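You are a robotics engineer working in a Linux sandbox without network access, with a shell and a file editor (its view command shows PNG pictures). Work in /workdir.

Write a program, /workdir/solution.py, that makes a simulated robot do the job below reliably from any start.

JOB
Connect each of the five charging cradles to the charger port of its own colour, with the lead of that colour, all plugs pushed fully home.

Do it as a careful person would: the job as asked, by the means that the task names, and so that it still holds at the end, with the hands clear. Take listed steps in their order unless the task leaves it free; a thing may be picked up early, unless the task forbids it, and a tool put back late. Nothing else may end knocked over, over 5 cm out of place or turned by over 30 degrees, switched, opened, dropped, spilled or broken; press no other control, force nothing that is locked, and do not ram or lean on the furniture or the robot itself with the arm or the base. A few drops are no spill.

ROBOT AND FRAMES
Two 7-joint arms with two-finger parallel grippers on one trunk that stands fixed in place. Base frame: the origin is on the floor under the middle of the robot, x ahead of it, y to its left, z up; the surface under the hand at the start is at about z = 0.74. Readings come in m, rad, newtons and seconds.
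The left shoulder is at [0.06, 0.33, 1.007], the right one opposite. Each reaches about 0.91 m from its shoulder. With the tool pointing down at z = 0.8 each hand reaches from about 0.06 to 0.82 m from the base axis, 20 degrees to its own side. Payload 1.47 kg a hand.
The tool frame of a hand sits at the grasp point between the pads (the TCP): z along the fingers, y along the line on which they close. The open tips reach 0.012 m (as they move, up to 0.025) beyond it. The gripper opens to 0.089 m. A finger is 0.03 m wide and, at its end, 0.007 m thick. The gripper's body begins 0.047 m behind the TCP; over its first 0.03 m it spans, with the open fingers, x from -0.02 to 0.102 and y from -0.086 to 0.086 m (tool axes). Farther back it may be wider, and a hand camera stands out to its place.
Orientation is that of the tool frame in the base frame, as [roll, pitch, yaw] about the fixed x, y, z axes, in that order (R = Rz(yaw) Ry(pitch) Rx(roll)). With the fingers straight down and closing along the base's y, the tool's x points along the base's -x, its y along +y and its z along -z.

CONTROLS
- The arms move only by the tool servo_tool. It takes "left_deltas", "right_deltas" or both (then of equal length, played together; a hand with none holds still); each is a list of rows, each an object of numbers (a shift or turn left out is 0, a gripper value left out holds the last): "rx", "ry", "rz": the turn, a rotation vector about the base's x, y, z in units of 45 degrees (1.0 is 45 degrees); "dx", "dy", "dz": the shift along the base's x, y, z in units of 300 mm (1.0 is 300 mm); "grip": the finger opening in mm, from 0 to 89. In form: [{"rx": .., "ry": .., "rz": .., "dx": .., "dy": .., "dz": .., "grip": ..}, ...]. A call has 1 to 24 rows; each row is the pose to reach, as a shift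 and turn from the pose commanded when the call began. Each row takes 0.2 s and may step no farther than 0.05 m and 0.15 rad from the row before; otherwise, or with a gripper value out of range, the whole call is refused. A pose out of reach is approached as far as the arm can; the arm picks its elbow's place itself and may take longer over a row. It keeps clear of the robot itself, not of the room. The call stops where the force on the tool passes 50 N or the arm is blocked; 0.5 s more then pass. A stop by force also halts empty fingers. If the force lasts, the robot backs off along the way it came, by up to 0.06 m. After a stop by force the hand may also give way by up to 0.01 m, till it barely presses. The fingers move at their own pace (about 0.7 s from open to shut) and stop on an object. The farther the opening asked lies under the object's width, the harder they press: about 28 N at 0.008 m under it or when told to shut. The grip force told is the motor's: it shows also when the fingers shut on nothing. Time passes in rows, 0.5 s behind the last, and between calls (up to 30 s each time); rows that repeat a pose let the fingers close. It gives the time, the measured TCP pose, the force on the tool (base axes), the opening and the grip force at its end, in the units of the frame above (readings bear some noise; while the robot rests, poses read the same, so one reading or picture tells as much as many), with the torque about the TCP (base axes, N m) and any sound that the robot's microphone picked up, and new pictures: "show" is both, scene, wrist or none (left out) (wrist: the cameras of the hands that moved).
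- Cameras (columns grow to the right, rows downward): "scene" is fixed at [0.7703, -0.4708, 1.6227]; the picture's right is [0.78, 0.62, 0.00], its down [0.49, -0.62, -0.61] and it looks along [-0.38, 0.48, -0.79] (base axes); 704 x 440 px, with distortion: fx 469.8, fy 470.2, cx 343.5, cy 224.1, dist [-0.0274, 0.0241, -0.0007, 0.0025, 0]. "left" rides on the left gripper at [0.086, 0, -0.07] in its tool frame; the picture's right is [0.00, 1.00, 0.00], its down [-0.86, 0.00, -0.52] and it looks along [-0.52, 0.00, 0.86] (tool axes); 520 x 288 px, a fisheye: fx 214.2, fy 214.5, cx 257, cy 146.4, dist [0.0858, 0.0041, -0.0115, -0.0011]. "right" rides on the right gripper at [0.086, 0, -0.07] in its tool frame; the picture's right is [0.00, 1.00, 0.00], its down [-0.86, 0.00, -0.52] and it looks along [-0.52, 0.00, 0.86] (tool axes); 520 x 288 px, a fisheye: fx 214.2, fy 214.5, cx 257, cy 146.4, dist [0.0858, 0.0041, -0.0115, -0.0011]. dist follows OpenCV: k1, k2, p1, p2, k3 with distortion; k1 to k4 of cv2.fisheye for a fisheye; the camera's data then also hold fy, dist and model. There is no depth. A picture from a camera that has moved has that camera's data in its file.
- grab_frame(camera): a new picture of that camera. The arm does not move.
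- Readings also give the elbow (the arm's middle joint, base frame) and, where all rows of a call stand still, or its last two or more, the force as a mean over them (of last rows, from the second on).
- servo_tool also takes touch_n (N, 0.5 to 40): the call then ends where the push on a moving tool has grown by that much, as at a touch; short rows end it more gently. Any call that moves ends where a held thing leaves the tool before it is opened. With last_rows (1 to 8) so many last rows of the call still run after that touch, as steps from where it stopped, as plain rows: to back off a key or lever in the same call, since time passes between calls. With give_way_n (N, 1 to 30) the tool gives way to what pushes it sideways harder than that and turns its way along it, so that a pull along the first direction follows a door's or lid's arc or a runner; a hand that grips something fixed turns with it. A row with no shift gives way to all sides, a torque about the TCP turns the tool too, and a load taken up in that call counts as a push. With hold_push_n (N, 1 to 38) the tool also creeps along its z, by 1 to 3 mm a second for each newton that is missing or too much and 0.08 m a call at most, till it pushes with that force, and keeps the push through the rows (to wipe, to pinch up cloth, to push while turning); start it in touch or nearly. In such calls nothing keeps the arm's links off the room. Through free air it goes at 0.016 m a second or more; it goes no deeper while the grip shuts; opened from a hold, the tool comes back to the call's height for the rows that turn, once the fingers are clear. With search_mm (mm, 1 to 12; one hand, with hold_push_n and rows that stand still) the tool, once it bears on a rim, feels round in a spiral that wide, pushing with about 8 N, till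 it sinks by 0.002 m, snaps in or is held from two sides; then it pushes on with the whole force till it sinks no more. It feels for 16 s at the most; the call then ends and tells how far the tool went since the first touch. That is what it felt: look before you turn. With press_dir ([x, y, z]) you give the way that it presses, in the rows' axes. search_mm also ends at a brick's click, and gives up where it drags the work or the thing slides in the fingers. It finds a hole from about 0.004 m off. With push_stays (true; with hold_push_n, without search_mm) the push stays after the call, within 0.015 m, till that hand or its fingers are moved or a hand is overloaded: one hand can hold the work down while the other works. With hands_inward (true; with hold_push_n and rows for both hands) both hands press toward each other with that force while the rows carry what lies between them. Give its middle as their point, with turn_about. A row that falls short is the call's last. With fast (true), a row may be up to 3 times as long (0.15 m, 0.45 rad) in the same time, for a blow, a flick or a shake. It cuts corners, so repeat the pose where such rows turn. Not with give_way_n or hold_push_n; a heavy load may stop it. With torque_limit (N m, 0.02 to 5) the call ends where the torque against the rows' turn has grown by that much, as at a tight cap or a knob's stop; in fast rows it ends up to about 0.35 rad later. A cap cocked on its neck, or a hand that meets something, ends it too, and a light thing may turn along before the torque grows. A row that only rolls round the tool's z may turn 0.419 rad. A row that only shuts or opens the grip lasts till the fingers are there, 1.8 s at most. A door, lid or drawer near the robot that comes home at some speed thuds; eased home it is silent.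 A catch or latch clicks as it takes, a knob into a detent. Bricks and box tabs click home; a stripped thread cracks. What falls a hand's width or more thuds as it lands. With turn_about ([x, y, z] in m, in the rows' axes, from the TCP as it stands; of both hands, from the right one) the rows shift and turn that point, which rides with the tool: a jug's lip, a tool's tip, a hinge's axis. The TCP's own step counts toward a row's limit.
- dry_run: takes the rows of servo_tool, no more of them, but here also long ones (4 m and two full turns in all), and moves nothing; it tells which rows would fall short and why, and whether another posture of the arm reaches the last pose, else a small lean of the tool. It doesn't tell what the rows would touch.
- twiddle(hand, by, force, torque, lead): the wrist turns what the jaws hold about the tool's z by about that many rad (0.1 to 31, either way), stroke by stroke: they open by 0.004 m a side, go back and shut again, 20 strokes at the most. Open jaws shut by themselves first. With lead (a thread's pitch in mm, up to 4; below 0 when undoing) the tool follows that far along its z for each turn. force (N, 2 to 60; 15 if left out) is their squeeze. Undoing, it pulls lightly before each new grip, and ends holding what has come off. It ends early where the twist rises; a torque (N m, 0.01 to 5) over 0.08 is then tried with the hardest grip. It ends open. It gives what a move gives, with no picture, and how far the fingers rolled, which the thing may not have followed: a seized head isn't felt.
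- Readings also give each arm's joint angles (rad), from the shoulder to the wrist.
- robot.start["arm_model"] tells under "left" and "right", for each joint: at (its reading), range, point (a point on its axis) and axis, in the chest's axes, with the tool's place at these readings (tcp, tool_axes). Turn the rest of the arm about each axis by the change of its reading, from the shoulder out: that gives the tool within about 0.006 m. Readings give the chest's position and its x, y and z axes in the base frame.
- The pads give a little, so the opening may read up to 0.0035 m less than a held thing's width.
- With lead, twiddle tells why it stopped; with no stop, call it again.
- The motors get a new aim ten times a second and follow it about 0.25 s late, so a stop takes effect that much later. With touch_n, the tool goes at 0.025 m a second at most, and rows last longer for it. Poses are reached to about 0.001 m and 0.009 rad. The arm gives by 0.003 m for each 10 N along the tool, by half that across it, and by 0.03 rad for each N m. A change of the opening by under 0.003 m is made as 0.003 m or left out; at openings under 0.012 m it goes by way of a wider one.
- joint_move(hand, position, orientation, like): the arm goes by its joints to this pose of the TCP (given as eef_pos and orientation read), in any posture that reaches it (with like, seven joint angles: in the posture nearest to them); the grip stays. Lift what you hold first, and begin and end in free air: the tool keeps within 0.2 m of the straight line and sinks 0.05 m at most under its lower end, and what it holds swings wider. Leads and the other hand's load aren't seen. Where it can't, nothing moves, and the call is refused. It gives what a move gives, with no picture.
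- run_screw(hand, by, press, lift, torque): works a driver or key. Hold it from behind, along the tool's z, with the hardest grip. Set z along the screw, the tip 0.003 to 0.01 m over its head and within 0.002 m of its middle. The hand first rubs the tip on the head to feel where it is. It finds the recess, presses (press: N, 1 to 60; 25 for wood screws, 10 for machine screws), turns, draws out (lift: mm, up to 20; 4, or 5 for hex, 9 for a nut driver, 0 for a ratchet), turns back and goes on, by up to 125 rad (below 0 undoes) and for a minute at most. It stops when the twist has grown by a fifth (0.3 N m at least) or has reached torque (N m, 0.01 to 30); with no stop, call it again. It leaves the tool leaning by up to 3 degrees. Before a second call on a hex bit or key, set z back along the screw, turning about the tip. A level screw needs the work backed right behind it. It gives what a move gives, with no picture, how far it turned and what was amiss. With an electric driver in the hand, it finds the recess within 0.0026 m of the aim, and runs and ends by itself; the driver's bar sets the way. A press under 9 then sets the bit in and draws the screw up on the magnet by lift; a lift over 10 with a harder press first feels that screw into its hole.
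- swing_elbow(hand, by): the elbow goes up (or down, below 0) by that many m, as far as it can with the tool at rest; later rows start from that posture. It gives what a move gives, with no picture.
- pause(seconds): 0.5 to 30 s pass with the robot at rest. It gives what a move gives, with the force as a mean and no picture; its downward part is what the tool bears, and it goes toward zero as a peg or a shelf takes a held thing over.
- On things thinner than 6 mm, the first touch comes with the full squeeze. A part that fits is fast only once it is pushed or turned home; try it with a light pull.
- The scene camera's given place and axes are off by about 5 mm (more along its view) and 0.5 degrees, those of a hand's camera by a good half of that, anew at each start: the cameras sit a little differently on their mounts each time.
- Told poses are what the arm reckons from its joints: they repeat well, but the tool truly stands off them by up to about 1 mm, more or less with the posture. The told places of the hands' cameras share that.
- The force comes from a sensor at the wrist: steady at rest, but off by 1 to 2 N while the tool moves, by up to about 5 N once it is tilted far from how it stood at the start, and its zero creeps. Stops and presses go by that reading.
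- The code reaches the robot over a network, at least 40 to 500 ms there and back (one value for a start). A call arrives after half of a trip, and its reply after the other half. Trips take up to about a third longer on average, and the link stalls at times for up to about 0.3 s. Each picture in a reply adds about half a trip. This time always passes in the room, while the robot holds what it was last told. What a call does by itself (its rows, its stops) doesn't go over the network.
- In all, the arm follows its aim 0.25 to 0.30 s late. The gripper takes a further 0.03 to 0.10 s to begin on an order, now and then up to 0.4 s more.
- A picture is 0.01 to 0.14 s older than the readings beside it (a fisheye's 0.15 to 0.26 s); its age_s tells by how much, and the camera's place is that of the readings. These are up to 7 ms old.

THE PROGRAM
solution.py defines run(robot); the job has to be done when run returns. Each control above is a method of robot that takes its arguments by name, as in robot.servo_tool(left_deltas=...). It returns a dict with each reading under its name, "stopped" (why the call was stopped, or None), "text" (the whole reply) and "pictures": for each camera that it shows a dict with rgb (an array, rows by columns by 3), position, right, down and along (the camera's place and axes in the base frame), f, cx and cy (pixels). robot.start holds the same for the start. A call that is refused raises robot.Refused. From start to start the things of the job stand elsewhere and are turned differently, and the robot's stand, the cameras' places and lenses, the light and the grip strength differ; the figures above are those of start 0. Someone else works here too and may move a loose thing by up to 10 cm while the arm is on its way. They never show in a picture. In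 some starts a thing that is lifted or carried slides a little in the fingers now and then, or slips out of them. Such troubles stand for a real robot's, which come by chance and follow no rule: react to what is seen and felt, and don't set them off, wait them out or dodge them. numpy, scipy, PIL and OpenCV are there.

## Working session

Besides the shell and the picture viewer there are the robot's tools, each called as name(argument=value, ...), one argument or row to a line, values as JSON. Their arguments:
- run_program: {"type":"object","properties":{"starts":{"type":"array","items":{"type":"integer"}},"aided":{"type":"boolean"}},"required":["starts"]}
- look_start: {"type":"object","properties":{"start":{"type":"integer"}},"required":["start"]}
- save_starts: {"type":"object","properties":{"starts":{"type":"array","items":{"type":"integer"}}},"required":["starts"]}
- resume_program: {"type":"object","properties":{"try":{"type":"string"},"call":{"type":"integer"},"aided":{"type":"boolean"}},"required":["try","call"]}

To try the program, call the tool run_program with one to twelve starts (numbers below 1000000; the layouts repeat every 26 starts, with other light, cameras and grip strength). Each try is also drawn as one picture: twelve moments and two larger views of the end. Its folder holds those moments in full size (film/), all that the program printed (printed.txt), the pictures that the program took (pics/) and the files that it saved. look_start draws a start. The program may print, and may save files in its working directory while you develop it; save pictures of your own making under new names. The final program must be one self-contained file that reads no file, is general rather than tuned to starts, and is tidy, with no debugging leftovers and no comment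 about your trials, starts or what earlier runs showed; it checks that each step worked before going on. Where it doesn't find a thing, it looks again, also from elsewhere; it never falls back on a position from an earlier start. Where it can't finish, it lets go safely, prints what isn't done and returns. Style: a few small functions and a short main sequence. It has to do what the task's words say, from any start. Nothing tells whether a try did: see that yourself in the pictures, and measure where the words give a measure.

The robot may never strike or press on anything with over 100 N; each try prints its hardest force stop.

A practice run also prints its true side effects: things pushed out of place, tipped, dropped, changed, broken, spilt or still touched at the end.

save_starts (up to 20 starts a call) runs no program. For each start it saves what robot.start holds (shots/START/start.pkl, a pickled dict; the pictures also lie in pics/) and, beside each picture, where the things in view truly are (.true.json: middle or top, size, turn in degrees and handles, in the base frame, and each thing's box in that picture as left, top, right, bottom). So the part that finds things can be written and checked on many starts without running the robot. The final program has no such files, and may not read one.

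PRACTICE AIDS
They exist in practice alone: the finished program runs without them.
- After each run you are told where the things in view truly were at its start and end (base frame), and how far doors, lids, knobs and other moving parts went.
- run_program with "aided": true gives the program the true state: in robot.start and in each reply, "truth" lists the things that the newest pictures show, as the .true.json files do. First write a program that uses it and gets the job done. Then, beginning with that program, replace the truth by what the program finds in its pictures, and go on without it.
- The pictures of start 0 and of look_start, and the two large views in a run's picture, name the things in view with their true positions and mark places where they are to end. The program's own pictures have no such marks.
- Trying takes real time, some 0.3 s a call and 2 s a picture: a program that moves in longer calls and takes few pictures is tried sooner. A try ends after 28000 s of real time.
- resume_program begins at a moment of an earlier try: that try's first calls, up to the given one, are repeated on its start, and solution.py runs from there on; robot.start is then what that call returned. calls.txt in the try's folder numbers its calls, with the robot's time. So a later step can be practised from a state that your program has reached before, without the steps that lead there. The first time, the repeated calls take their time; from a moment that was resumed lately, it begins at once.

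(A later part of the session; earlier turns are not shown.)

```bash
cd /workdir; python tools/res.py 015
```

```text
015_4 ok | uu yX101:L yX130:L yX159:L rC190:S rP228:S gC271:S gP311:S kC350:S kP390:S yC431:h46(w6)DL bC462:h94(w3)DL yP484:S yC518:S bC551:L bC574:L bC598:L bC622:L bC645:L bP669:S bC703:S..........=10
015_12 ok | uu bX97:h42(w8)DL kC124:S kP158:S rX192:L gC235:i0 gC265:i0 gC294:(w20) yX337:h42(w7)DL gX381:i0 gX411:i0 rP440:(w17) rP479:h44(w7)DL rP525:S rC557:S gP608:h118(w14)L gC657:(w20) gC699:h100(w4)!dL yC740:L yP782:S yC833:h60(w3)DL yC876:L yC919:S gC972: bC1001:h52(w3)DL gC1046: bP1079:S bC1135:S gC1187:(w20) gC1233:h118(w3)!dL gP1280:(w20) gP1304:h118(w2)DL gP1335:L gC1361:xxxxxxxL gC1455:S gP1487:xxxxxxxxL gP1588:S..........=10
015_16 FAIL | u kC93:S kP129:h120(w3)DL yX171:L rC213:S rP264:S gP323:uu(w5) gP373:(w20) gP422:h90(w3)!dL gC477:h136(w2)!dL gP519:i0 gP548:i0 kP577:i0 gP606:i0 kP635:i0 gP664:i0 yC693:L yP738:S yC795:S bP847:h80(w14)L kP887:i0 gP916:i0 bP945:(w20) kP987:i0 bC1016:h122(w2)DL gC1062:S bP1116:i0h68(w3)DL kP1161:i0 bC1190:L bP1233:S bC1289:S kP1341:i0 kP1370:i0 kP1399:i0 kP1428:i0 kP1457:i0 kP1486:i0 kP1515:i0 kP1544:i0 kP1573:i0..(w0).(w0).....=8[6].(w0)[6](w0).....=8.[7](w0).(w0).....=8[7].(w0).(w0).....=8..(w0)[7](w0).....=8[6].(w0).(w0).....=8
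015_17 ok | uu gX95:L gX122:L gX147:L rC171:S rP205:(w20) rP225:h42(w7)DL gX261:L rP284:S kX321:L gC346:S kX380:h56(w3)DL gP412:S kP450:Su kC487:S yC524:L yP548:S yC582:uuS bC633:h42(w8)DL bP659:S bC692:S..........=10
015_18 ok | uu rC89:S rP123:S gC157:S gP193:S bX229:L kP252:S kC290:S yC326:L yP350:S yC383:uuSu bC428:L bP452:S bC491:uuS....u......=10
015_19 ok | uu gC92:S gP125:S kP159:S kC194:S yX225:L rP248:S rC284:S yC316:L yP340:S yC378:S bC414:L bP440:S bC477:S...u.......=10
015_20 ok | uu gX83:L kP107:S kC140:S rX176:h42(w7)DL rX201:L gC229:S gP264:S yX298:L yX321:L rC346:S rP383:h44(w0)Lu rP408:h70(w3)DL rP432:S yC464:L yP493:S yC525:S bC558:h42(w7)DL bP586:h42(w7)DL bP613:Su bC652:S.......[7]..=10
015_21 ok | uu gC92:S gP127:S kP161:S kC195:S yX233:L yX256:L rC279:S rP310:S yC346:L yP370:S yC404:uuS bC451:uL bP479:S bC517:uuR!cL bC554:uuh42(w8)DL bC591:S..........=10
015_22 ok | uREFRu gP94:S gC127:S kP160:S kC192:S yX226:L yX249:L rC276:S rP313:Su yC348:h120(w3)DL bC374:L bP400:h44(w7)DL bP425:S bC459:S yC493:L yP517:S yC558:S...u.......=10
015_23 ok | uu gP89:S gC122:S rP160:S rC193:RR(w20)R rC207:RRh44(w7)DL rC236:S kP268:S kC304:S yC336:L yP362:S yC398:S bC430:L bP454:S bC489:S..........=10
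015_24 ok | uu gX89:L kC113:S kP147:S yX184:L yX207:h42(w8)DL rC235:S rP267:S yX304:L gP328:S gC367:S bC402:L bP426:S bC461:S yP496:S yC536:S..........=10
015_25 ok | uu kP88:S kC129:S rX161:L gC185:S gP220:S rP252:S rC291:S bC327:L bP351:S bC386:S yC425:L yP449:S yC486:uuSRu..........=10
```

```bash
cd /workdir; python tools/top.py 3 15_16:90,130,170,210,250,300,350,420,500,600,800,1200
```

```text
(no output)
```

View /workdir/v/a.png

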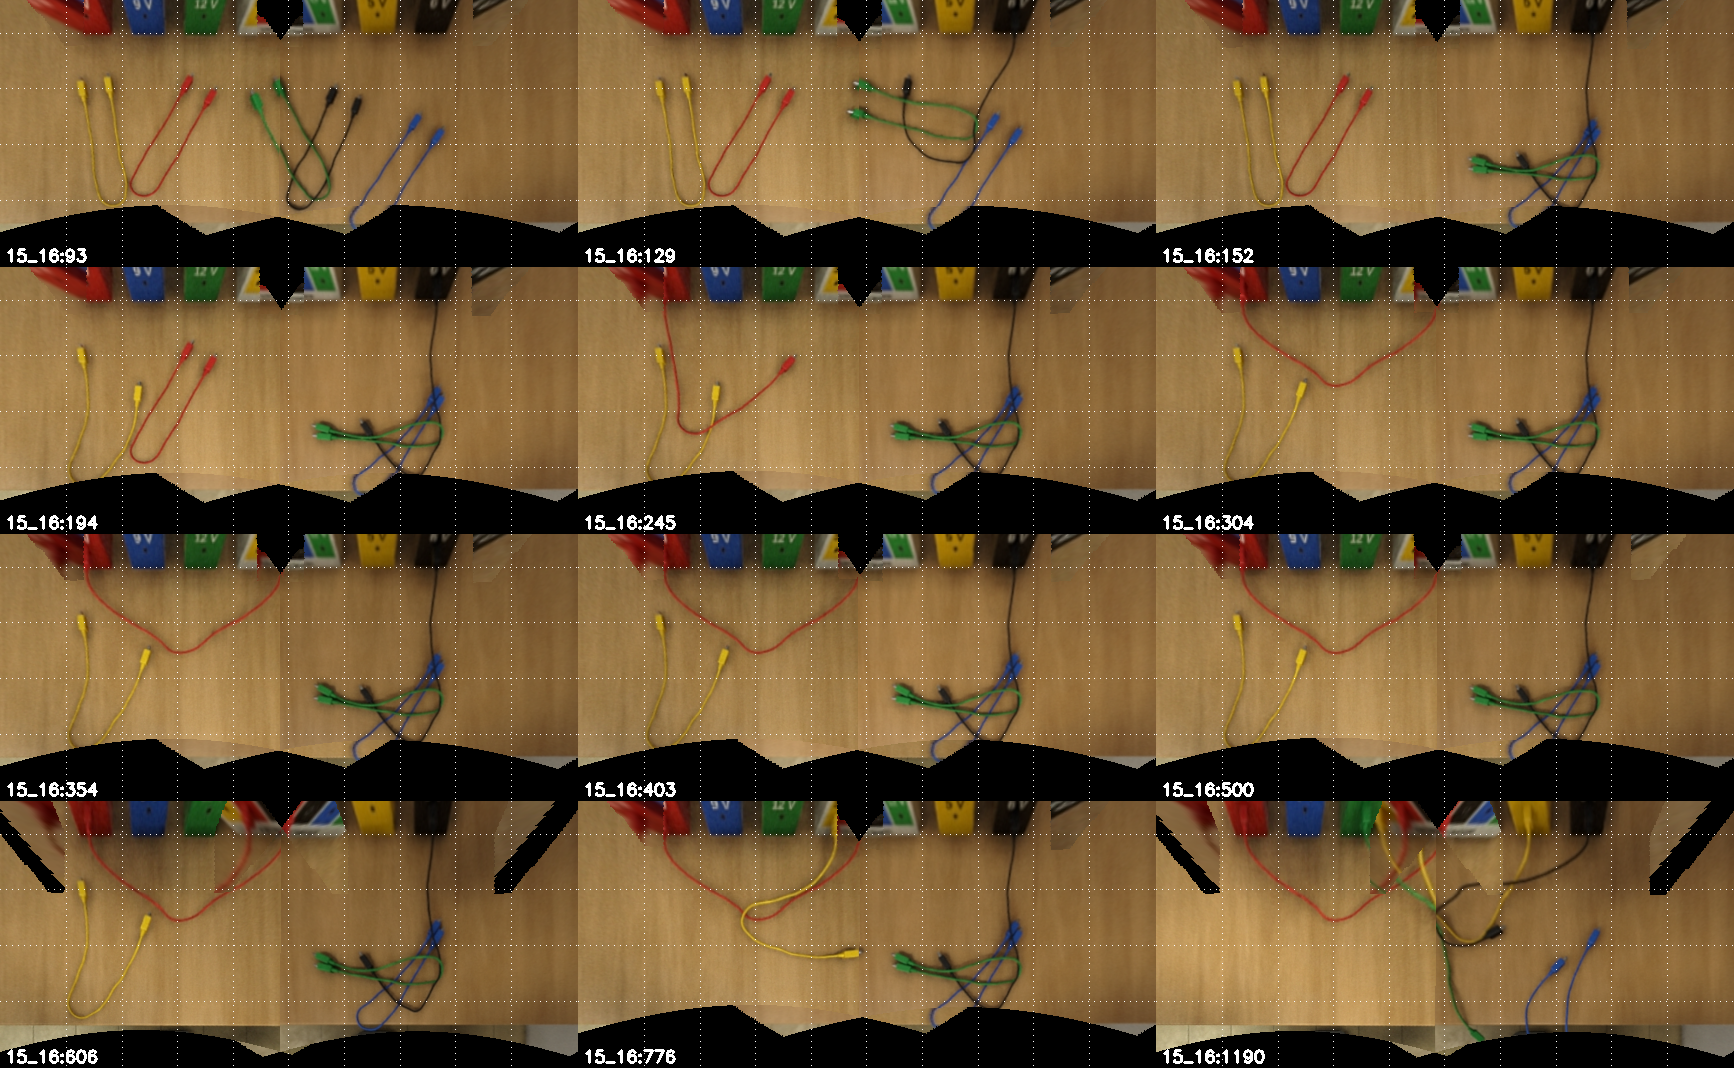

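```bash
cd /workdir && ls && wc -l main.py solution.py && cat build.sh && sed -n 1,330p main.py
```

```text
__pycache__
build.sh
main.py
pics
runs
shots
solution.py
start0
tools
v
   991 main.py
  1070 solution.py
  2061 total
#!/bin/bash
cd /workdir; cat main.py tools/dev.py > solution.py; python -c "import solution"
"""Connects each charging cradle to the charger port of its colour with the lead of that colour.

Lengths are in metres, angles in radians, forces in newtons.  A plug's place is the middle of the
front face of its body, and its yaw is the way its barrel points.  A socket's name is (colour, kind).
"""
import itertools
from collections import Counter, namedtuple

import cv2
import numpy as np
from scipy.optimize import least_squares
from scipy.spatial.transform import Rotation

TABLE = 0.74
UP = np.array([0.0, 0.0, 1.0])
COLOURS = ("red", "green", "blue", "yellow", "black")
KINDS = ("cradle", "port")
TINTS = ((1.08, 0.34, 0.47), (0.26, 1.01, 0.73), (0.26, 0.65, 2.11), (1.31, 1.4, 0.38))  # RGB over the table's

PLUG_WIDTH, BODY, BARREL, RELIEF = 0.012, 0.024, 0.010, 0.012
PLUG_Z, SOCKET_Z = TABLE + PLUG_WIDTH / 2, TABLE + 0.036
SPAN = 0.39  # how far apart the plugs of a lead may be taken
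FINGER_TIP, FINGER_HALF = 0.025, 0.015
PROTRUSION = 0.005  # of a held plug's body beyond the fingers
BY_BARREL, BY_BODY, BY_CORD = -0.018, PROTRUSION + FINGER_HALF, 0.06  # how far behind a plug's face the fingers hold
NARROW, OPENING, WIDE = 0.014, 0.024, 0.089
CORD = 0.004
HOVER, CARRY = 0.06, 0.075
MOST_MOVES, MOST_CHECKS = 70, 6
ROW_MARGINS = (0.002, -0.02)  # round the generous outline of the hand: the usual one, and a last resort
TILTS = np.radians([0, 6, 12, 17])
ARM_STIFFNESS = 2300.0
FULL_PUSH, FIRM_PUSH, TUG = 32.0, 18.0, 4.0
ELBOW_OUT = [-1.5, 0.6, 1.9, 2.0, -0.55, 1.3, -2.45]  # a posture from which no joint winds up over the table
AIM_OFFSETS = ((0, 0), (0, 0.0022), (0, -0.0022), (0.0028, 0), (-0.0028, 0), (0, 0.0044), (0, -0.0044))  # sideways, upward

Shot = namedtuple("Shot", "position rotation width rgb")
Plug = namedtuple("Plug", "place yaw quality")
Hold = namedtuple("Hold", "back point yaw")
Grasp = namedtuple("Grasp", "arm place yaw tilt flipped back direct", defaults=(False, BY_BODY, False))
Move = namedtuple("Move", "colour plug socket homeward stop room_for", defaults=(None,))


# ---------------------------------------------------------------- geometry

def heading(yaw):
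    return grid(np.cos(yaw), np.sin(yaw), 0.0)


def about_z(yaw):
    return Rotation.from_euler("z", yaw).as_matrix()


def wrap(angle):
    return (angle + np.pi) % (2 * np.pi) - np.pi


def distance(a, b):
    return np.linalg.norm(a - b)


def tool_rotation(yaw, tilt):
    """Fingers down and leaning by tilt towards yaw, with the camera behind them."""
    return Rotation.from_euler("yz", [-tilt, yaw]).as_matrix() @ np.diag([-1.0, 1.0, -1.0])


def fingertip_clearance(tilt):
    """How far the fingertips stay over the table round a plug; upright ones pass over a cord beside it."""
    return np.interp(tilt, [0.1, 0.3], [CORD + 0.0003, 0.0012])


def tool_place(plug_place, yaw, tilt):
    """Where the TCP stands to hold a plug."""
    ahead = PROTRUSION + FINGER_HALF * np.cos(tilt) + FINGER_TIP * np.sin(tilt)
    above = fingertip_clearance(tilt) + FINGER_TIP * np.cos(tilt) + FINGER_HALF * np.sin(tilt) - PLUG_WIDTH / 2
    return plug_place - ahead * heading(yaw) + above * UP


def grid(x, y, z):
    return np.stack(np.broadcast_arrays(x, y, z), -1)


def box(xs, ys, zs):
    return np.array(list(itertools.product(xs, ys, zs)))


def cone(x0, r0, x1, r1):
    angles = np.arange(8) * np.pi / 4
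    return np.vstack([grid(x, r * np.cos(angles), r * np.sin(angles)) for x, r in ((x0, r0), (x1, r1))])


PLUG_PARTS = (box((-BODY, 0), (-0.006, 0.006), (-0.006, 0.006)),
              cone(-BODY, 0.004, -BODY - RELIEF, 0.0027),
              cone(-BODY - RELIEF, 0.0019, -BODY - RELIEF - 0.01, 0.0019))


def placed(points, place, yaw):
    return place + points @ about_z(yaw).T


def finger_parts(width):
    """The outline of both fingertips as convex parts, in the tool frame."""
    tip, half = (0.0209, width / 2) if width < 0.05 else (0.0088, width / 2 - 0.0006)
    layers = ((0.014, 0, 0.0013, -0.0007), (0.0163, 0.0013, 0.0067, 0), (0.0085, 0.0013, 0.0135, 0.009))
    return [box((-x, x), (side * (half + inner), side * (half + outer)), (tip - short, -0.03))
            for side in (1, -1) for x, inner, outer, short in layers]


def hand_parts(width):
    """Convex parts that generously enclose the fingers and their links, in the tool frame."""
    half, tip = width / 2, np.interp(width, [0.03, 0.06, WIDE], [0.0235, 0.019, 0.011])
    return [part for side in (1, -1) for part in (
        box((-0.017, 0.0175), (side * (half - 0.0007), side * (half + 0.008)), (tip, -0.03)),
        box((-0.01, 0.01), (side * half, side * (half + 0.015)), (tip - 0.008, -0.03)),
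        np.vstack([box((-0.02, 0.02), (side * half, side * (half + 0.022)), (tip - 0.04,)),
                   box((-0.02, 0.02), (side * half, side * (half + 0.06)), (tip - 0.06,))]),
        box((-0.025, 0.02), (0, side * 0.07), (-0.046, -0.05)))]


# ---------------------------------------------------------------- pictures

def soft(depth, blur):
    return 0.5 + 0.5 * np.tanh(depth / blur)


def ramp(values, low, high):
    return np.clip((values - low) / (high - low), 0, 1)


def colour_maps(ratio):
    """For each lead colour, how much of it (0 to 1) each pixel shows; ratio is the picture over the table's colour."""
    maps, errors = [], []
    for tint in TINTS:
        mix = np.array([tint, np.ones(3)])
        parts = np.maximum(ratio @ np.linalg.pinv(mix), [0, -0.3])
        light = parts.sum(2)
        errors.append(np.linalg.norm(ratio - parts @ mix, axis=2))
        maps.append(ramp(parts[..., 0] / np.maximum(light, 0.6), 0.15, 0.85) * ramp(light, 0.35, 0.5))
    maps = np.array(maps) * (errors == np.min(errors, 0))
    maps[COLOURS.index("yellow")] *= ramp(ratio[..., 1], 0.55, 0.8)
    brightness = np.float32((ratio * [1, 1, 0.6]).max(2))
    around = np.clip(cv2.morphologyEx(cv2.blur(brightness, (5, 5)), cv2.MORPH_CLOSE, np.ones((27, 27))), 0.55, 1)
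    black = ramp(brightness / around, 0.78, 0.36) * ramp(cv2.dilate(maps.max(0), np.ones((3, 3))), 0.4, 0.1)
    return dict(zip(COLOURS, np.float32([*maps, black])))


class Camera:
    """A hand's fisheye: its lens and its mount in the tool frame."""

    def __init__(self, picture, position, rotation):
        self.place = (picture["position"] - position) @ rotation
        self.axes = np.array([picture[axis] for axis in ("right", "down", "along")]) @ rotation
        self.focal, self.centre = np.array([picture["f"], picture["fy"]]), np.array([picture["cx"], picture["cy"]])
        self.bend = [*picture["dist"][::-1], 1]
        rows, columns = picture["rgb"].shape[:2]
        flat = (grid(np.arange(columns), np.arange(rows)[:, None], 0)[..., :2] - self.centre) / self.focal
        radius = np.linalg.norm(flat, axis=2, keepdims=True) + 1e-9
        angles = np.linspace(0, 1.25, 500)
        angle = np.interp(radius, angles * np.polyval(self.bend, angles ** 2), angles)
        self.rays = np.concatenate([flat / radius * np.sin(angle), np.cos(angle)], 2)
        self.lit = angle[..., 0] < 1.08

    def project(self, points):
        radius = np.linalg.norm(points[..., :2], axis=-1, keepdims=True) + 1e-12
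        angle = np.arctan2(radius, points[..., 2:])
        bent = angle * np.polyval(self.bend, np.minimum(angle, 1.25) ** 2)
        return self.centre + self.focal * points[..., :2] * bent / radius

    def depth_inside(self, parts, place, axes, rays):
        """By how many pixels each ray lies within the outline of convex parts, seen from this place and axes."""
        depths = []
        for part in parts:
            part = (part - place) @ axes.T
            hull = part[cv2.convexHull(np.float32(1000 * part[:, :2] / part[:, 2:]), returnPoints=False)[:, 0]]
            normals = np.cross(hull, np.roll(hull, -1, 0))
            depths.append((rays @ (normals / np.linalg.norm(normals, axis=1, keepdims=True)).T).min(-1))
        return np.max(depths, 0) * self.focal[0]

    def calibrate(self, shot_pairs):
        """Corrects the mount till the fingers show where they are; the shots of a pair share one opening."""
        def mount(change):
            return self.place + change[:3] / 1000, Rotation.from_rotvec(change[3:] / 100).as_matrix() @ self.axes

        def misfit(change, blur):
            errors = [soft(self.depth_inside(parts, *mount(change), rays), blur) - dark for parts, rays, dark in samples]
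            return np.concatenate([*errors, change[:3] * 0.25, change[3:] * 4])

        samples, change = [], np.zeros(6)
        for pair in shot_pairs:
            parts, brightness = finger_parts(pair[0].width), np.max([shot.rgb for shot in pair], (0, 3))
            depth = self.depth_inside(parts, self.place, self.axes, self.rays)
            tips = np.arange(len(depth))[:, None] < np.nonzero(depth > 0)[0].min() + 42
            finger = np.median(brightness[tips & (depth > 5)])
            behind = np.maximum(cv2.dilate(cv2.blur(brightness, (3, 3)), np.ones((5, 5))), 2.2 * finger + 1)
            near = tips & (abs(depth) < 12)
            samples.append((parts, self.rays[near], ramp((behind - brightness) / (behind - finger), 0.19, 0.81)[near]))
        for blur in (4, 2, 0.8):
            change = least_squares(misfit, change, args=(blur,), loss="cauchy", f_scale=0.3, max_nfev=15).x
        self.place, self.axes = mount(change)
        log("mount", change.round(1))


class View:
    """A hand camera's picture, placed in the base frame."""

    def __init__(self, camera, shot):
        self.camera, self.rgb = camera, shot.rgb
        self.position, self.axes = shot.position + shot.rotation @ camera.place, camera.axes @ shot.rotation.T
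        hand = camera.depth_inside(hand_parts(shot.width), camera.place, camera.axes, camera.rays) > 0
        self.clear = np.float32(camera.lit & ~hand)
        table = grid(np.arange(0.36, 0.7, 0.003)[:, None], np.arange(-0.55, 0.55, 0.003), TABLE)
        pixels = self.sample(self.rgb, table)[self.sample(self.clear, table) > 0.99]
        wood = np.median(pixels[pixels[:, 0] >= 1.3 * pixels[:, 2]], axis=0)
        self.colours = {name: found * self.clear for name, found in colour_maps(self.rgb / wood).items()}

    def sample(self, image, points):
        pixels = self.camera.project((points - self.position) @ self.axes.T)
        return cv2.remap(image, np.float32(pixels), None, cv2.INTER_LINEAR)

    def depth_inside(self, parts, window):
        return self.camera.depth_inside(parts, self.position, self.axes, self.camera.rays[window])

    def pixel_size(self, point):
        return distance(point, self.position) / self.camera.focal[0]

    def window(self, point, radius):
        """The indices of the pixels round a point."""
        away = distance(point, self.position)
        near = self.camera.rays @ (self.axes @ (point - self.position)) > away * np.cos(radius / away)
        return np.nonzero(near * self.clear)


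# ---------------------------------------------------------------- arms

class Arm:
    def __init__(self, robot, name):
        self.robot, self.name, self.side = robot, name, 1 if name == "left" else -1
        self.shoulder = np.array([0.06, 0.33 * self.side, 1.007])
        self.yaw, self.shut, self.heard_pop = 0.0, False, False
        self.read(robot.start)
        self.camera = Camera(robot.start["pictures"][name], self.position, self.rotation)
        self.sockets = {}

    def read(self, reply):
        self.position = np.array(reply[f"{self.name}_eef_pos"])
        self.rotation = Rotation.from_euler("xyz", reply[f"{self.name}_orientation"]).as_matrix()
        self.force, self.width = np.array(reply[f"{self.name}_force"]), reply[f"{self.name}_width"]
        self.yaw += wrap(np.arctan2(-self.rotation[0, 1], self.rotation[1, 1]) - self.yaw)
        self.tilt = np.arcsin(-self.rotation[2, 0])
        self.stopped, self.snapped = bool(reply["stopped"]), "snap" in reply["text"]
        self.joints = reply[f"{self.name}_joint angles"]
        self.heard_pop |= "pop" in reply["text"]

    def servo(self, steps, grip=None, **options):
        """Plays (shift, turn) steps, each counted from the pose now commanded."""
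        rows = [dict(zip(("dx", "dy", "dz", "rx", "ry", "rz"), map(float, [*shift / 0.3, *turn / (np.pi / 4)])))
                for shift, turn in steps]
        if grip is not None:
            rows[0]["grip"], self.shut = float(1000 * grip), grip == 0
        self.read(self.robot.servo_tool(**{f"{self.name}_deltas": rows}, **options))

    def shift(self, by, pace=0.02, **options):
        count = int(np.clip(np.ceil(np.linalg.norm(by) / pace), 1, 24))
        self.servo([(by * (i + 1) / count, np.zeros(3)) for i in range(count)], **options)

    def grip(self, width):
        self.shift(np.zeros(3), grip=width)

    def go(self, place, yaw=None, tilt=None, pace=0.045, **options):
        """Goes straight to a pose and tells whether it got there."""
        goal = np.array([*place, self.yaw if yaw is None else yaw, self.tilt if tilt is None else tilt])
        for _ in range(6):
            way = goal - [*self.position, self.yaw, self.tilt]
            count = int(max(np.linalg.norm(way[:3]) / pace, np.linalg.norm(way[3:]) / 0.13)) + 1
            turns = [tool_rotation(*(goal - way * (1 - (i + 1) / count))[3:]) @ self.rotation.T for i in range(min(count, 20))]
            self.servo([(way[:3] * (i + 1) / count, Rotation.from_matrix(turn).as_rotvec()) for i, turn in enumerate(turns)],
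                       **options)
            if self.stopped or count <= 20:
                break
        return not self.stopped and distance(self.position, place) < 0.006 and abs(self.yaw - goal[3]) < 0.06

    def wound_up(self):
        """Whether the arm has drifted into a posture in which a joint soon comes to its end."""
        return self.joints[1] < 0.1 or max(abs(self.joints[0]), abs(self.joints[2])) > 2.65

    def unwind(self):
        """Takes the arm, high over the table, into the posture with its elbow out if it has left that."""
        for x in (0.45, 0.5, 0.55):
            if not self.wound_up():
                return
            before = self.joints
            self.rise(TABLE + 0.28)
            self.go(np.array([x, self.side * max(self.side * self.position[1], 0.25), TABLE + 0.28]), 0, 0)
            try:
                if x > 0.45:
                    self.read(self.robot.swing_elbow(hand=self.name, by=0.1))
                self.read(self.robot.joint_move(hand=self.name, position=self.position.tolist(), like=ELBOW_OUT,
                                                orientation=Rotation.from_matrix(self.rotation).as_euler("xyz").tolist()))
            except self.robot.Refused as refusal:
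                log("refused", refusal)
                continue
            log("unwind", self.name, before, self.joints)

    def settle_at(self, place, yaw, tilt):
        for _ in range(3):
            self.read(self.robot.pause(seconds=0.5))
            if abs(self.position - place).max() < 0.0006 or not self.go(place, yaw, tilt, pace=0.005):
                break

    def rise(self, height):
        if self.position[2] < height - 0.01:
            self.shift((height - self.position[2]) * UP, pace=0.03)

    def photograph(self):
        self.read(self.robot.pause(seconds=0.6))
        rgb = self.robot.grab_frame(camera=self.name)["pictures"][self.name]["rgb"]
        return Shot(self.position, self.rotation, self.width, np.float32(rgb))

    def look(self):
        return View(self.camera, self.photograph())

    def nearest_yaw(self, place, yaw):
        """The yaw nearest to this one that the wrist can take there."""
        way = place - self.shoulder
        middle = np.arctan2(way[1], way[0]) + self.side * np.radians(70)
        return middle + np.clip(wrap(yaw - middle), *np.radians([-105, 105]))

    def reaches(self, plug_place, yaw, tilt):
        along = tool_rotation(yaw, tilt)[:, 2]
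        wrist = tool_place(plug_place, yaw, tilt) - 0.247 * along - self.shoulder
```

```bash
cd /workdir && sed -n 330,680p main.py
```

```text
        wrist = tool_place(plug_place, yaw, tilt) - 0.247 * along - self.shoulder
        stretch = np.hypot(wrist @ along, np.linalg.norm(np.cross(wrist, along)) - 0.076)
        return 0.2 < stretch < 0.615 and abs(self.nearest_yaw(plug_place, yaw) - yaw) < 0.03

    def tilt_for(self, *poses):
        """The least tilt at which the hand holds a plug at each of these (place, yaw), or None."""
        return next((tilt for tilt in TILTS if all(self.reaches(*pose, tilt) for pose in poses)), None)

    def go_with(self, plug_place, yaw, tilt, **options):
        """Goes to where the hand holds a plug of this place and yaw."""
        return self.go(tool_place(plug_place, yaw, tilt), yaw, tilt, **options)


# ---------------------------------------------------------------- finding the sockets

def face_template(half_width, low, high, zs, framed):
    ys = abs(np.arange(-20, 21) * 0.002)
    inside = (ys < half_width) & (zs > low) & (zs < high)
    around = (ys < half_width + 0.006) & (zs > low - 0.008) & (zs < high + 0.006 * framed) & ~inside
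    return np.float32(inside / inside.sum() - around / around.sum())


def find_faces(views):
    """Rough places of the sockets, from the coloured cradle fronts and port labels."""
    xs, ys, zs = np.arange(0.5, 0.85, 0.004), np.arange(-0.65, 0.65, 0.002), np.arange(-0.007, 0.075, 0.002)[:, None]
    templates = {"cradle": face_template(0.029, 0, 0.062, zs, False), "port": face_template(0.016, 0.019, 0.066, zs, True)}
    layers = [np.dstack([*(ramp(view.colours[colour], 0.45, 0.8) for colour in COLOURS), view.clear]) for view in views]
    scores = {name: [] for name in itertools.product(COLOURS, KINDS)}
    for x in xs:
        shown = sum(view.sample(layer, grid(x, ys, TABLE + zs)) / (0.01 + (ys[:, None] - view.position[1]) ** 2) ** 2
                    for view, layer in zip(views, layers))
        for colour, kind in scores:
            share = np.float32(shown[..., COLOURS.index(colour)] / (shown[..., -1] + 1e-6))
            scores[colour, kind].append(cv2.matchTemplate(share, templates[kind], cv2.TM_CCORR)[0])
    ys = ys[20:-20]
    charger = np.median([ys[np.max(scores[colour, "port"], 0).argmax()] for colour in COLOURS])
    found = {}
    for name, score in scores.items():
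        score = np.array(score) * ((abs(ys - charger) < 0.11) == (name[1] == "port"))
        row, column = np.unravel_index(score.argmax(), score.shape)
        log("face", name, score.max().round(2), xs[row].round(3), ys[column].round(3), quiet=True)
        if score.max() > 0.3:
            found[name] = np.array([xs[row], ys[column], SOCKET_Z])
    return found


def find_hole(view, colour, guess):
    """The middle of a socket's hole near the guess, or None."""
    offsets = np.arange(-80, 81) * 0.0002
    face = view.sample(view.rgb.max(2), guess + grid(0, offsets, offsets[:, None]))
    radius = np.hypot(offsets[45:-45], offsets[45:-45, None])
    template = (radius > 0.003) & (radius < 0.0039) if colour == "black" else radius > 0.0032
    template = cv2.GaussianBlur(np.float32(template), (0, 0), 0.6 * view.pixel_size(guess) / 0.0002)
    _, score, _, (column, row) = cv2.minMaxLoc(cv2.matchTemplate(face, template, cv2.TM_CCOEFF_NORMED))
    ray = guess + [0, offsets[column + 35], offsets[row + 35]] - view.position
    log("hole", colour, round(score, 2), (view.position + ray * (SOCKET_Z - view.position[2]) / ray[2]).round(4), quiet=True)
    return view.position + ray * (SOCKET_Z - view.position[2]) / ray[2] if score > 0.4 else None


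def onto_line(sockets):
    """The sockets moved onto the straight line that they form, and the yaw that points into them."""
    points = np.array(list(sockets.values()))
    line = least_squares(lambda k: np.polyval(k, points[:, 1]) - points[:, 0], [0, np.median(points[:, 0])],
                         loss="soft_l1", f_scale=0.001).x
    return {name: np.array([np.polyval(line, y), y, z]) for name, (_, y, z) in sockets.items()}, -np.arctan(line[0])


# ---------------------------------------------------------------- finding the plugs

def cord_shown(view, colour, place, yaw):
    """How well a cord of this colour shows behind a plug of this place and yaw."""
    tail = grid(-BODY - np.arange(0.013, 0.034, 0.002)[:, None], np.arange(-0.006, 0.0061, 0.001), 0)
    return ramp(view.sample(view.colours[colour], placed(tail, place, yaw)).max(1), 0, 0.4).mean()


def fit_plug(view, colour, middle):
    """The plug that best explains the colour round a point of the table."""
    def pose(state):
        return middle + [state[0] / 1000, state[1] / 1000, 0] + 0.013 * heading(state[2] / 10), state[2] / 10

    def depth(state):
        return view.depth_inside([placed(part, *pose(state)) for part in PLUG_PARTS], window)

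    def misfit(state, blur):
        return (soft(depth(state), blur) - shown) * seen

    window = view.window(middle, 0.04)
    shown = ramp(view.colours[colour][window], 0, 0.8)
    seen = 1 - np.max([view.colours[other][window] for other in COLOURS if other not in (colour, "black")], 0)
    starts = [np.array([0, 0, 10 * yaw]) for yaw in np.pi + np.arange(24) * np.pi / 12]
    costs = np.array([np.sum(misfit(state, 1.5) ** 2) for state in starts])
    dips = [i for i in np.argsort(costs) if costs[i] <= min(costs[i - 1], costs[(i + 1) % len(costs)])][:4]
    fits = [least_squares(misfit, starts[i], args=(1.0,), max_nfev=15, ftol=1e-4) for i in {*dips, dips[0] - 12}]
    pixel = view.pixel_size(middle)
    state = min(fits, key=lambda fit: fit.cost - 4e-5 / pixel ** 2 * cord_shown(view, colour, *pose(fit.x))).x
    inside = depth(state)
    body, rim = inside > 0, (inside < -1) & (inside > -1 - 0.003 / pixel)
    quality = shown[body].sum() / max(seen[body].sum(), BODY * PLUG_WIDTH / pixel ** 2) - shown[rim].sum() / max(rim.sum(), 1)
    return Plug(pose(state)[0], wrap(pose(state)[1]), quality)


def find_plugs(view, colour, ground):
    """Plugs of a colour that lie on the open part of this ground."""
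    plane, open_part = ground
    shown = view.sample(view.colours[colour], plane)
    blobs = cv2.GaussianBlur(shown, (0, 0), 4.5) - 0.6 * cv2.GaussianBlur(shown, (0, 0), 14)
    peaks = np.argwhere((blobs == cv2.dilate(blobs, np.ones((17, 17)))) & (blobs > 0.28) & open_part)
    peaks = sorted(map(tuple, peaks), key=lambda at: -blobs[at])[:5]
    return [plug for plug in (fit_plug(view, colour, plane[at]) for at in peaks) if plug.quality > 0.5]


def distinct(plugs):
    """The plugs, surest first, without second sightings."""
    kept = []
    for plug in sorted(plugs, key=lambda plug: -plug.quality):
        if all(distance(middle_of(plug), middle_of(other)) > 0.012 for other in kept):
            kept.append(plug)
    return kept


def middle_of(plug):
    return plug.place - BODY / 2 * heading(plug.yaw)


def hold_on(plug, back):
    return Hold(back, plug.place - back * heading(plug.yaw), plug.yaw)


def trace_lead(view, colour, plug):
    """Yields the holds along a lead from the face of its plug, as far as its cord shows."""
    point, yaw = plug.place, plug.yaw
    bends, steps = np.linspace(-0.6, 0.6, 25), np.arange(0.003, 0.018, 0.002)[:, None, None]
    shown = view.colours[colour] + 0.25 * foreign(view, colour)
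    for back in np.arange(0.002, 0.17, 0.002):
        if back > BODY + RELIEF:
            scores = view.sample(shown, point - 0.002 * UP - steps * heading(yaw + bends)).mean(0) - 0.25 * abs(bends)
            if scores.max() < 0.15:
                return
            yaw += 0.5 * bends[scores.argmax()]
        point = point - 0.002 * heading(yaw)
        yield Hold(back, point, yaw)


def foreign(view, colour):
    """Where the picture shows other leads; what is only half black is shadow."""
    return np.max([ramp(shown, *((0.7, 0.95) if other == "black" else (0.2, 0.6)))
                   for other, shown in view.colours.items() if other != colour], 0)


def clutter(view, colour, hold):
    """How much of the ground that each finger takes at this hold is covered, or not seen."""
    aside = np.arange(-0.0165, 0.017, 0.001)
    ground = placed(grid(np.arange(-0.018, 0.0181, 0.002), aside[:, None], -0.002), hold.point, hold.yaw)
    own = ramp(view.sample(view.colours[colour], ground), 0.6, 0.9) * (abs(aside[:, None]) > 0.008)
    covered = view.sample(foreign(view, colour) + 0.1 * (1 - view.clear), ground) + own
    return covered.reshape(2, -1).mean(1)


def crossing(view, colour, plug):
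    """How far behind its face a cord last crosses the plug or the start of its cord; 0 if none does."""
    hidden = foreign(view, colour) if colour == "black" else view.clear - view.colours[colour]
    crossed = [back for back, point, _ in trace_lead(view, colour, plug) if 0.003 < back < BY_CORD
               and view.sample(hidden, (point + np.interp(back, [BODY, 0.04], [0.005, -0.003]) * UP)[None, None]) > 0.65]
    return max(crossed + [BODY] * int(clutter(view, colour, hold_on(plug, BY_BODY)).min() > 0.035), default=0)


# ---------------------------------------------------------------- the bench

class Bench:
    """Both arms, and what they know of the row of sockets."""

    def __init__(self, robot):
        self.arms = [Arm(robot, "left"), Arm(robot, "right")]
        self.sockets, self.filled, self.plugs, self.views = {}, set(), {}, []
        self.setbacks, self.draws, self.failed_holds = Counter(), Counter(), []
        self.yaw = self.face = self.middle = 0.0

    def survey(self):
        """Calibrates the cameras and finds the row, looking from more places while a socket is missing."""
        views = []
        for arm in self.arms:
            arm.unwind()
            shots = []
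            for x, y, z, tilt, opening in ((0.53, 0.14, 0.9, 0, WIDE), (0.5, 0.14, 0.88, 0.6, WIDE),
                                           (0.5, 0.31, 0.88, 0.6, OPENING), (0.53, 0.31, 0.9, 0, OPENING)):
                arm.go(np.array([x, y * arm.side, z]), 0, tilt, grip=opening)
                shots.append(arm.photograph())
            arm.camera.calibrate([shots[:2], shots[2:]])
            views += [View(arm.camera, shot) for shot in shots[1:3]]
        found = find_faces(views)
        for y in (0.38, 0.2, 0.05):
            if len(found) < len(COLOURS) * len(KINDS):
                found = find_faces(views := views + [self.look_from(arm, [0.48, y * arm.side, 0.88], 0.5) for arm in self.arms])
        if len(found) > 1:
            self.sockets, self.yaw = onto_line(found)
            self.face, self.middle, _ = np.median(list(self.sockets.values()), 0)

    def measure_sockets(self, arm):
        """Finds the hole of each socket that this hand reaches, from the pose in which it will bring the plug."""
        holes = {}
        self.make_room(arm, arm.shoulder * 0.75)
        arm.unwind()
        for name, guess in sorted(self.sockets.items(), key=lambda item: -arm.side * item[1][1]):
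            tilt = arm.tilt_for((guess, self.yaw))
            for standoff in (0.05, 0.035, 0.065) if tilt is not None else ():
                self.make_room(arm, guess)
                arm.go_with(guess - standoff * heading(self.yaw), self.yaw, tilt, grip=WIDE)
                if (hole := find_hole(arm.look(), name[0], guess)) is not None:
                    holes[name] = hole
                    break
        arm.sockets = onto_line(holes)[0] if len(holes) > 2 else holes
        log("sockets", arm.name, {k: v.round(4).tolist() for k, v in arm.sockets.items()}, np.degrees(self.yaw).round(1), quiet=True)

    def make_room(self, arm, place):
        """Takes the other hand out of the way to this place."""
        other = self.arms[self.arms[0] is arm]
        if other.side * (other.position[1] - place[1]) < 0.3 or other.position[2] < TABLE + 0.15:
            other.rise(TABLE + 0.15)
            y = other.side * max(other.side * place[1] + 0.32, other.side * self.middle + 0.2)
            other.go(np.array([0.42, y, TABLE + 0.22]), 0, TILTS[2])

    def look_from(self, arm, place, tilt):
        self.make_room(arm, place)
        arm.rise(TABLE + 0.13)
        arm.go(np.array(place), 0, tilt, grip=WIDE)
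        view = arm.look()
        arm.unwind()
        return view

    def heard_pop(self):
        return any(arm.heard_pop for arm in self.arms)

    def all_filled(self):
        return len(self.filled) == len(self.sockets)

    def empty_sockets(self, colour):
        return [name for name in self.sockets if name[0] == colour and name not in self.filled]

    def middle_for(self, colour):
        return np.mean([point[1] for name, point in self.sockets.items() if name[0] == colour])

    def ends(self, colour):
        """The places of a lead's plugs, loose or plugged in."""
        return [plug.place for plug in self.plugs[colour]] + [self.sockets[name] for name in self.filled if name[0] == colour]

    def in_row(self, points, margin):
        """Whether points lie within this margin of the room that the cradles, the charger and the appliances take."""
        ys, depth = [point[1] for point in self.sockets.values()], (points - [self.face, self.middle, 0]) @ heading(self.yaw)
        return ((depth > -margin) & (points[..., 1] > min(ys) - 0.035 - margin) & (points[..., 1] < max(ys) + 0.035 + margin)
                & (points[..., 2] < TABLE + np.where(depth > 0.06, 0.2, 0.08)))

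    def under_loop(self, colour, points):
        """Whether points lie on the V-shaped ground that this lead's cord will take once both its ends are in."""
        ys = [point[1] for name, point in self.sockets.items() if name[0] == colour]
        if len(ys) < 2:
            return np.zeros(points.shape[:-1], bool)
        half = np.ptp(ys) / 2
        apex = BODY + RELIEF + np.sqrt(max((SPAN / 2) ** 2 - half ** 2, 0))
        return self.face - points[..., 0] < np.interp(abs(points[..., 1] - np.mean(ys)), [0, half, half + 0.025],
                                                      [apex + 0.025, 0.085, 0.04], right=-1)

    def find_loose_plugs(self):
        """Finds the plugs that lie on the table; looks from more places while one is unsure."""
        wanted = {colour: len(self.empty_sockets(colour)) for colour in COLOURS}
        found, self.views = {colour: [] for colour in COLOURS}, []
        for back, aside, height in ((0.19, 0.19, 0.23), (0.13, 0.35, 0.17), (0.13, 0.06, 0.17), (0.24, 0.25, 0.19)):
            for arm in sorted(self.arms, key=lambda arm: arm.position[2]):
                view = self.look_from(arm, [max(self.face - back, 0.4), self.middle + arm.side * aside, TABLE + height], 0)
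                self.views.append(view)
                for colour in filter(wanted.get, COLOURS):
                    found[colour] = distinct(found[colour] + find_plugs(view, colour, self.open_table(view.position, 0.4)))
            if all(sum(plug.quality > 0.62 for plug in found[colour]) >= wanted[colour] for colour in COLOURS):
                break
        self.plugs = {colour: found[colour][:wanted[colour]] for colour in COLOURS}
        for colour in filter(wanted.get, COLOURS):
            log("plugs", colour, [show(p) for p in found[colour]], truth=colour)
        log("joints", *[np.round(arm.joints, 1) for arm in self.arms], quiet=True)

    def open_table(self, centre, reach):
        """A millimetre grid over the table round this point, and where on it a plug can lie."""
        xs = np.arange(max(centre[0] - reach, self.face - 0.34), min(centre[0] + reach, self.face + 0.07), 0.001)
        plane = grid(xs[:, None], centre[1] + np.arange(-reach, reach, 0.001), PLUG_Z)
        return plane, ~self.in_row(plane, 0.008)

    def clear_of_row(self, grasp, margin=ROW_MARGINS[0]):
        outline = np.vstack([*hand_parts(OPENING)[:-1], box((-0.02, 0.11), (-0.086, 0.086), (-0.047,))])
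        points = tool_place(grasp.place, grasp.yaw, grasp.tilt) + outline @ tool_rotation(grasp.yaw, grasp.tilt).T
        return not self.in_row(points, margin).any()

    def can_hold(self, grasp):
        return grasp.arm.reaches(grasp.place, grasp.yaw, grasp.tilt) and self.clear_of_row(grasp)

    def direct_grasp(self, plug, socket):
        """The best grasp in which one hand can take the plug to the socket, or None."""
        grasps = []
        for arm in self.arms:
            yaw = arm.nearest_yaw(plug.place, plug.yaw)
            if socket in arm.sockets and abs(wrap(yaw - plug.yaw)) < 0.05:
                tilt = arm.tilt_for((plug.place, yaw), (arm.sockets[socket], self.yaw))
                grasps += [] if tilt is None else [Grasp(arm, plug.place, yaw, tilt, direct=True)]
        return min(filter(self.clear_of_row, grasps), default=None,
                   key=lambda grasp: grasp.tilt + 0.1 * distance(grasp.arm.shoulder, grasp.arm.sockets[socket]))

    def shifting_grasp(self, hold, stop, margin=ROW_MARGINS[0]):
        """The best grasp of a lead at this hold that serves to lay it down near the stop, or None."""
        options = []
        for arm, flipped in itertools.product(self.arms, (False, True)):
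            yaw = arm.nearest_yaw(hold.point, hold.yaw + np.pi * flipped)
            askew, place = abs(wrap(yaw - hold.yaw - np.pi * flipped)), hold.point + BY_BODY * heading(yaw)
            tilt = arm.tilt_for((place, yaw))
            if askew < 0.2 and tilt is not None:
                lower = 0 if hold.back == BY_BODY else fingertip_clearance(tilt) - 0.0007
                if self.clear_of_row(grasp := Grasp(arm, place - lower * UP, yaw, tilt, flipped, hold.back), margin):
                    options.append((flipped + askew + tilt - 0.5 * arm.side * (stop[1] + place[1]), grasp))
        return min(options, key=lambda option: option[0], default=(0, None))[1]

    def bare_spot(self, grasp, move):
        """The grasp's (place, yaw) that lays its plug on bare table near the move's stop, outside the loops, or None."""
        xs, ys = self.face + np.arange(-0.32, 0, 0.002), np.arange(-0.54, 0.54, 0.002)
        plane = grid(xs[:, None], ys, PLUG_Z)
        taken, seen = np.any([[view.sample(image, plane) * (abs(ys - view.position[1]) < 0.33) > level
                               for image, level in ((np.max(list(view.colours.values()), 0), 0.3), (view.clear, 0.99))]
                              for view in self.views], 0)
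        loops = [self.under_loop(colour, plane + [0.03, 0, 0]) for colour in COLOURS
                 if colour == move.room_for or not self.empty_sockets(colour)]
        other_end = max(self.ends(move.colour), key=lambda end: distance(end, move.plug.place))
        costs = (2 * cv2.GaussianBlur(np.float32(taken | ~seen), (0, 0), 8) + np.linalg.norm(plane - move.stop, axis=2)
                 + cv2.blur(np.float32(np.any(loops or [0 * seen], 0)), (9, 9))
                 + 2 * np.maximum(np.linalg.norm(plane - other_end, axis=2) - (SPAN - 0.04), 0))
        if move.room_for:
            costs += 0.3 * ramp(np.sign(move.plug.place[1] - other_end[1]) * (ys - other_end[1]), 0.05, 0)
        spots, costs = plane[28:-35:3, ::3].reshape(-1, 3), costs[28:-35:3, ::3].ravel()
        bend = move.plug.place - SPAN / 2 * heading(move.plug.yaw)
        for spot in spots[np.argsort(costs)]:
            yaw = np.clip(np.arctan2(spot[1] - bend[1], 0.2), -0.7, 0.7)
            hand_yaw = grasp.arm.nearest_yaw(spot, yaw + np.pi * grasp.flipped)
            yaw = hand_yaw - np.pi * grasp.flipped
            place = spot + (BODY / 2 - grasp.back) * heading(yaw) + BY_BODY * heading(hand_yaw)
            if self.can_hold(grasp._replace(place=place, yaw=hand_yaw)) and (
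                    move.room_for or all(self.direct_grasp(Plug(spot + [0.025, y, 0], yaw, 1), move.socket) for y in (-0.02, 0.02))):
                return place, hand_yaw
        return None


# ---------------------------------------------------------------- choosing a move

def in_the_way(bench, colour):
    """The loose plugs of other leads, each with its colour, that this lead's cord would come to lie over."""
    return [(other, plug) for other, plugs in bench.plugs.items() for plug in plugs if other != colour
            and bench.under_loop(colour, np.array([plug.place + BARREL * heading(plug.yaw), middle_of(plug)])).any()]
```

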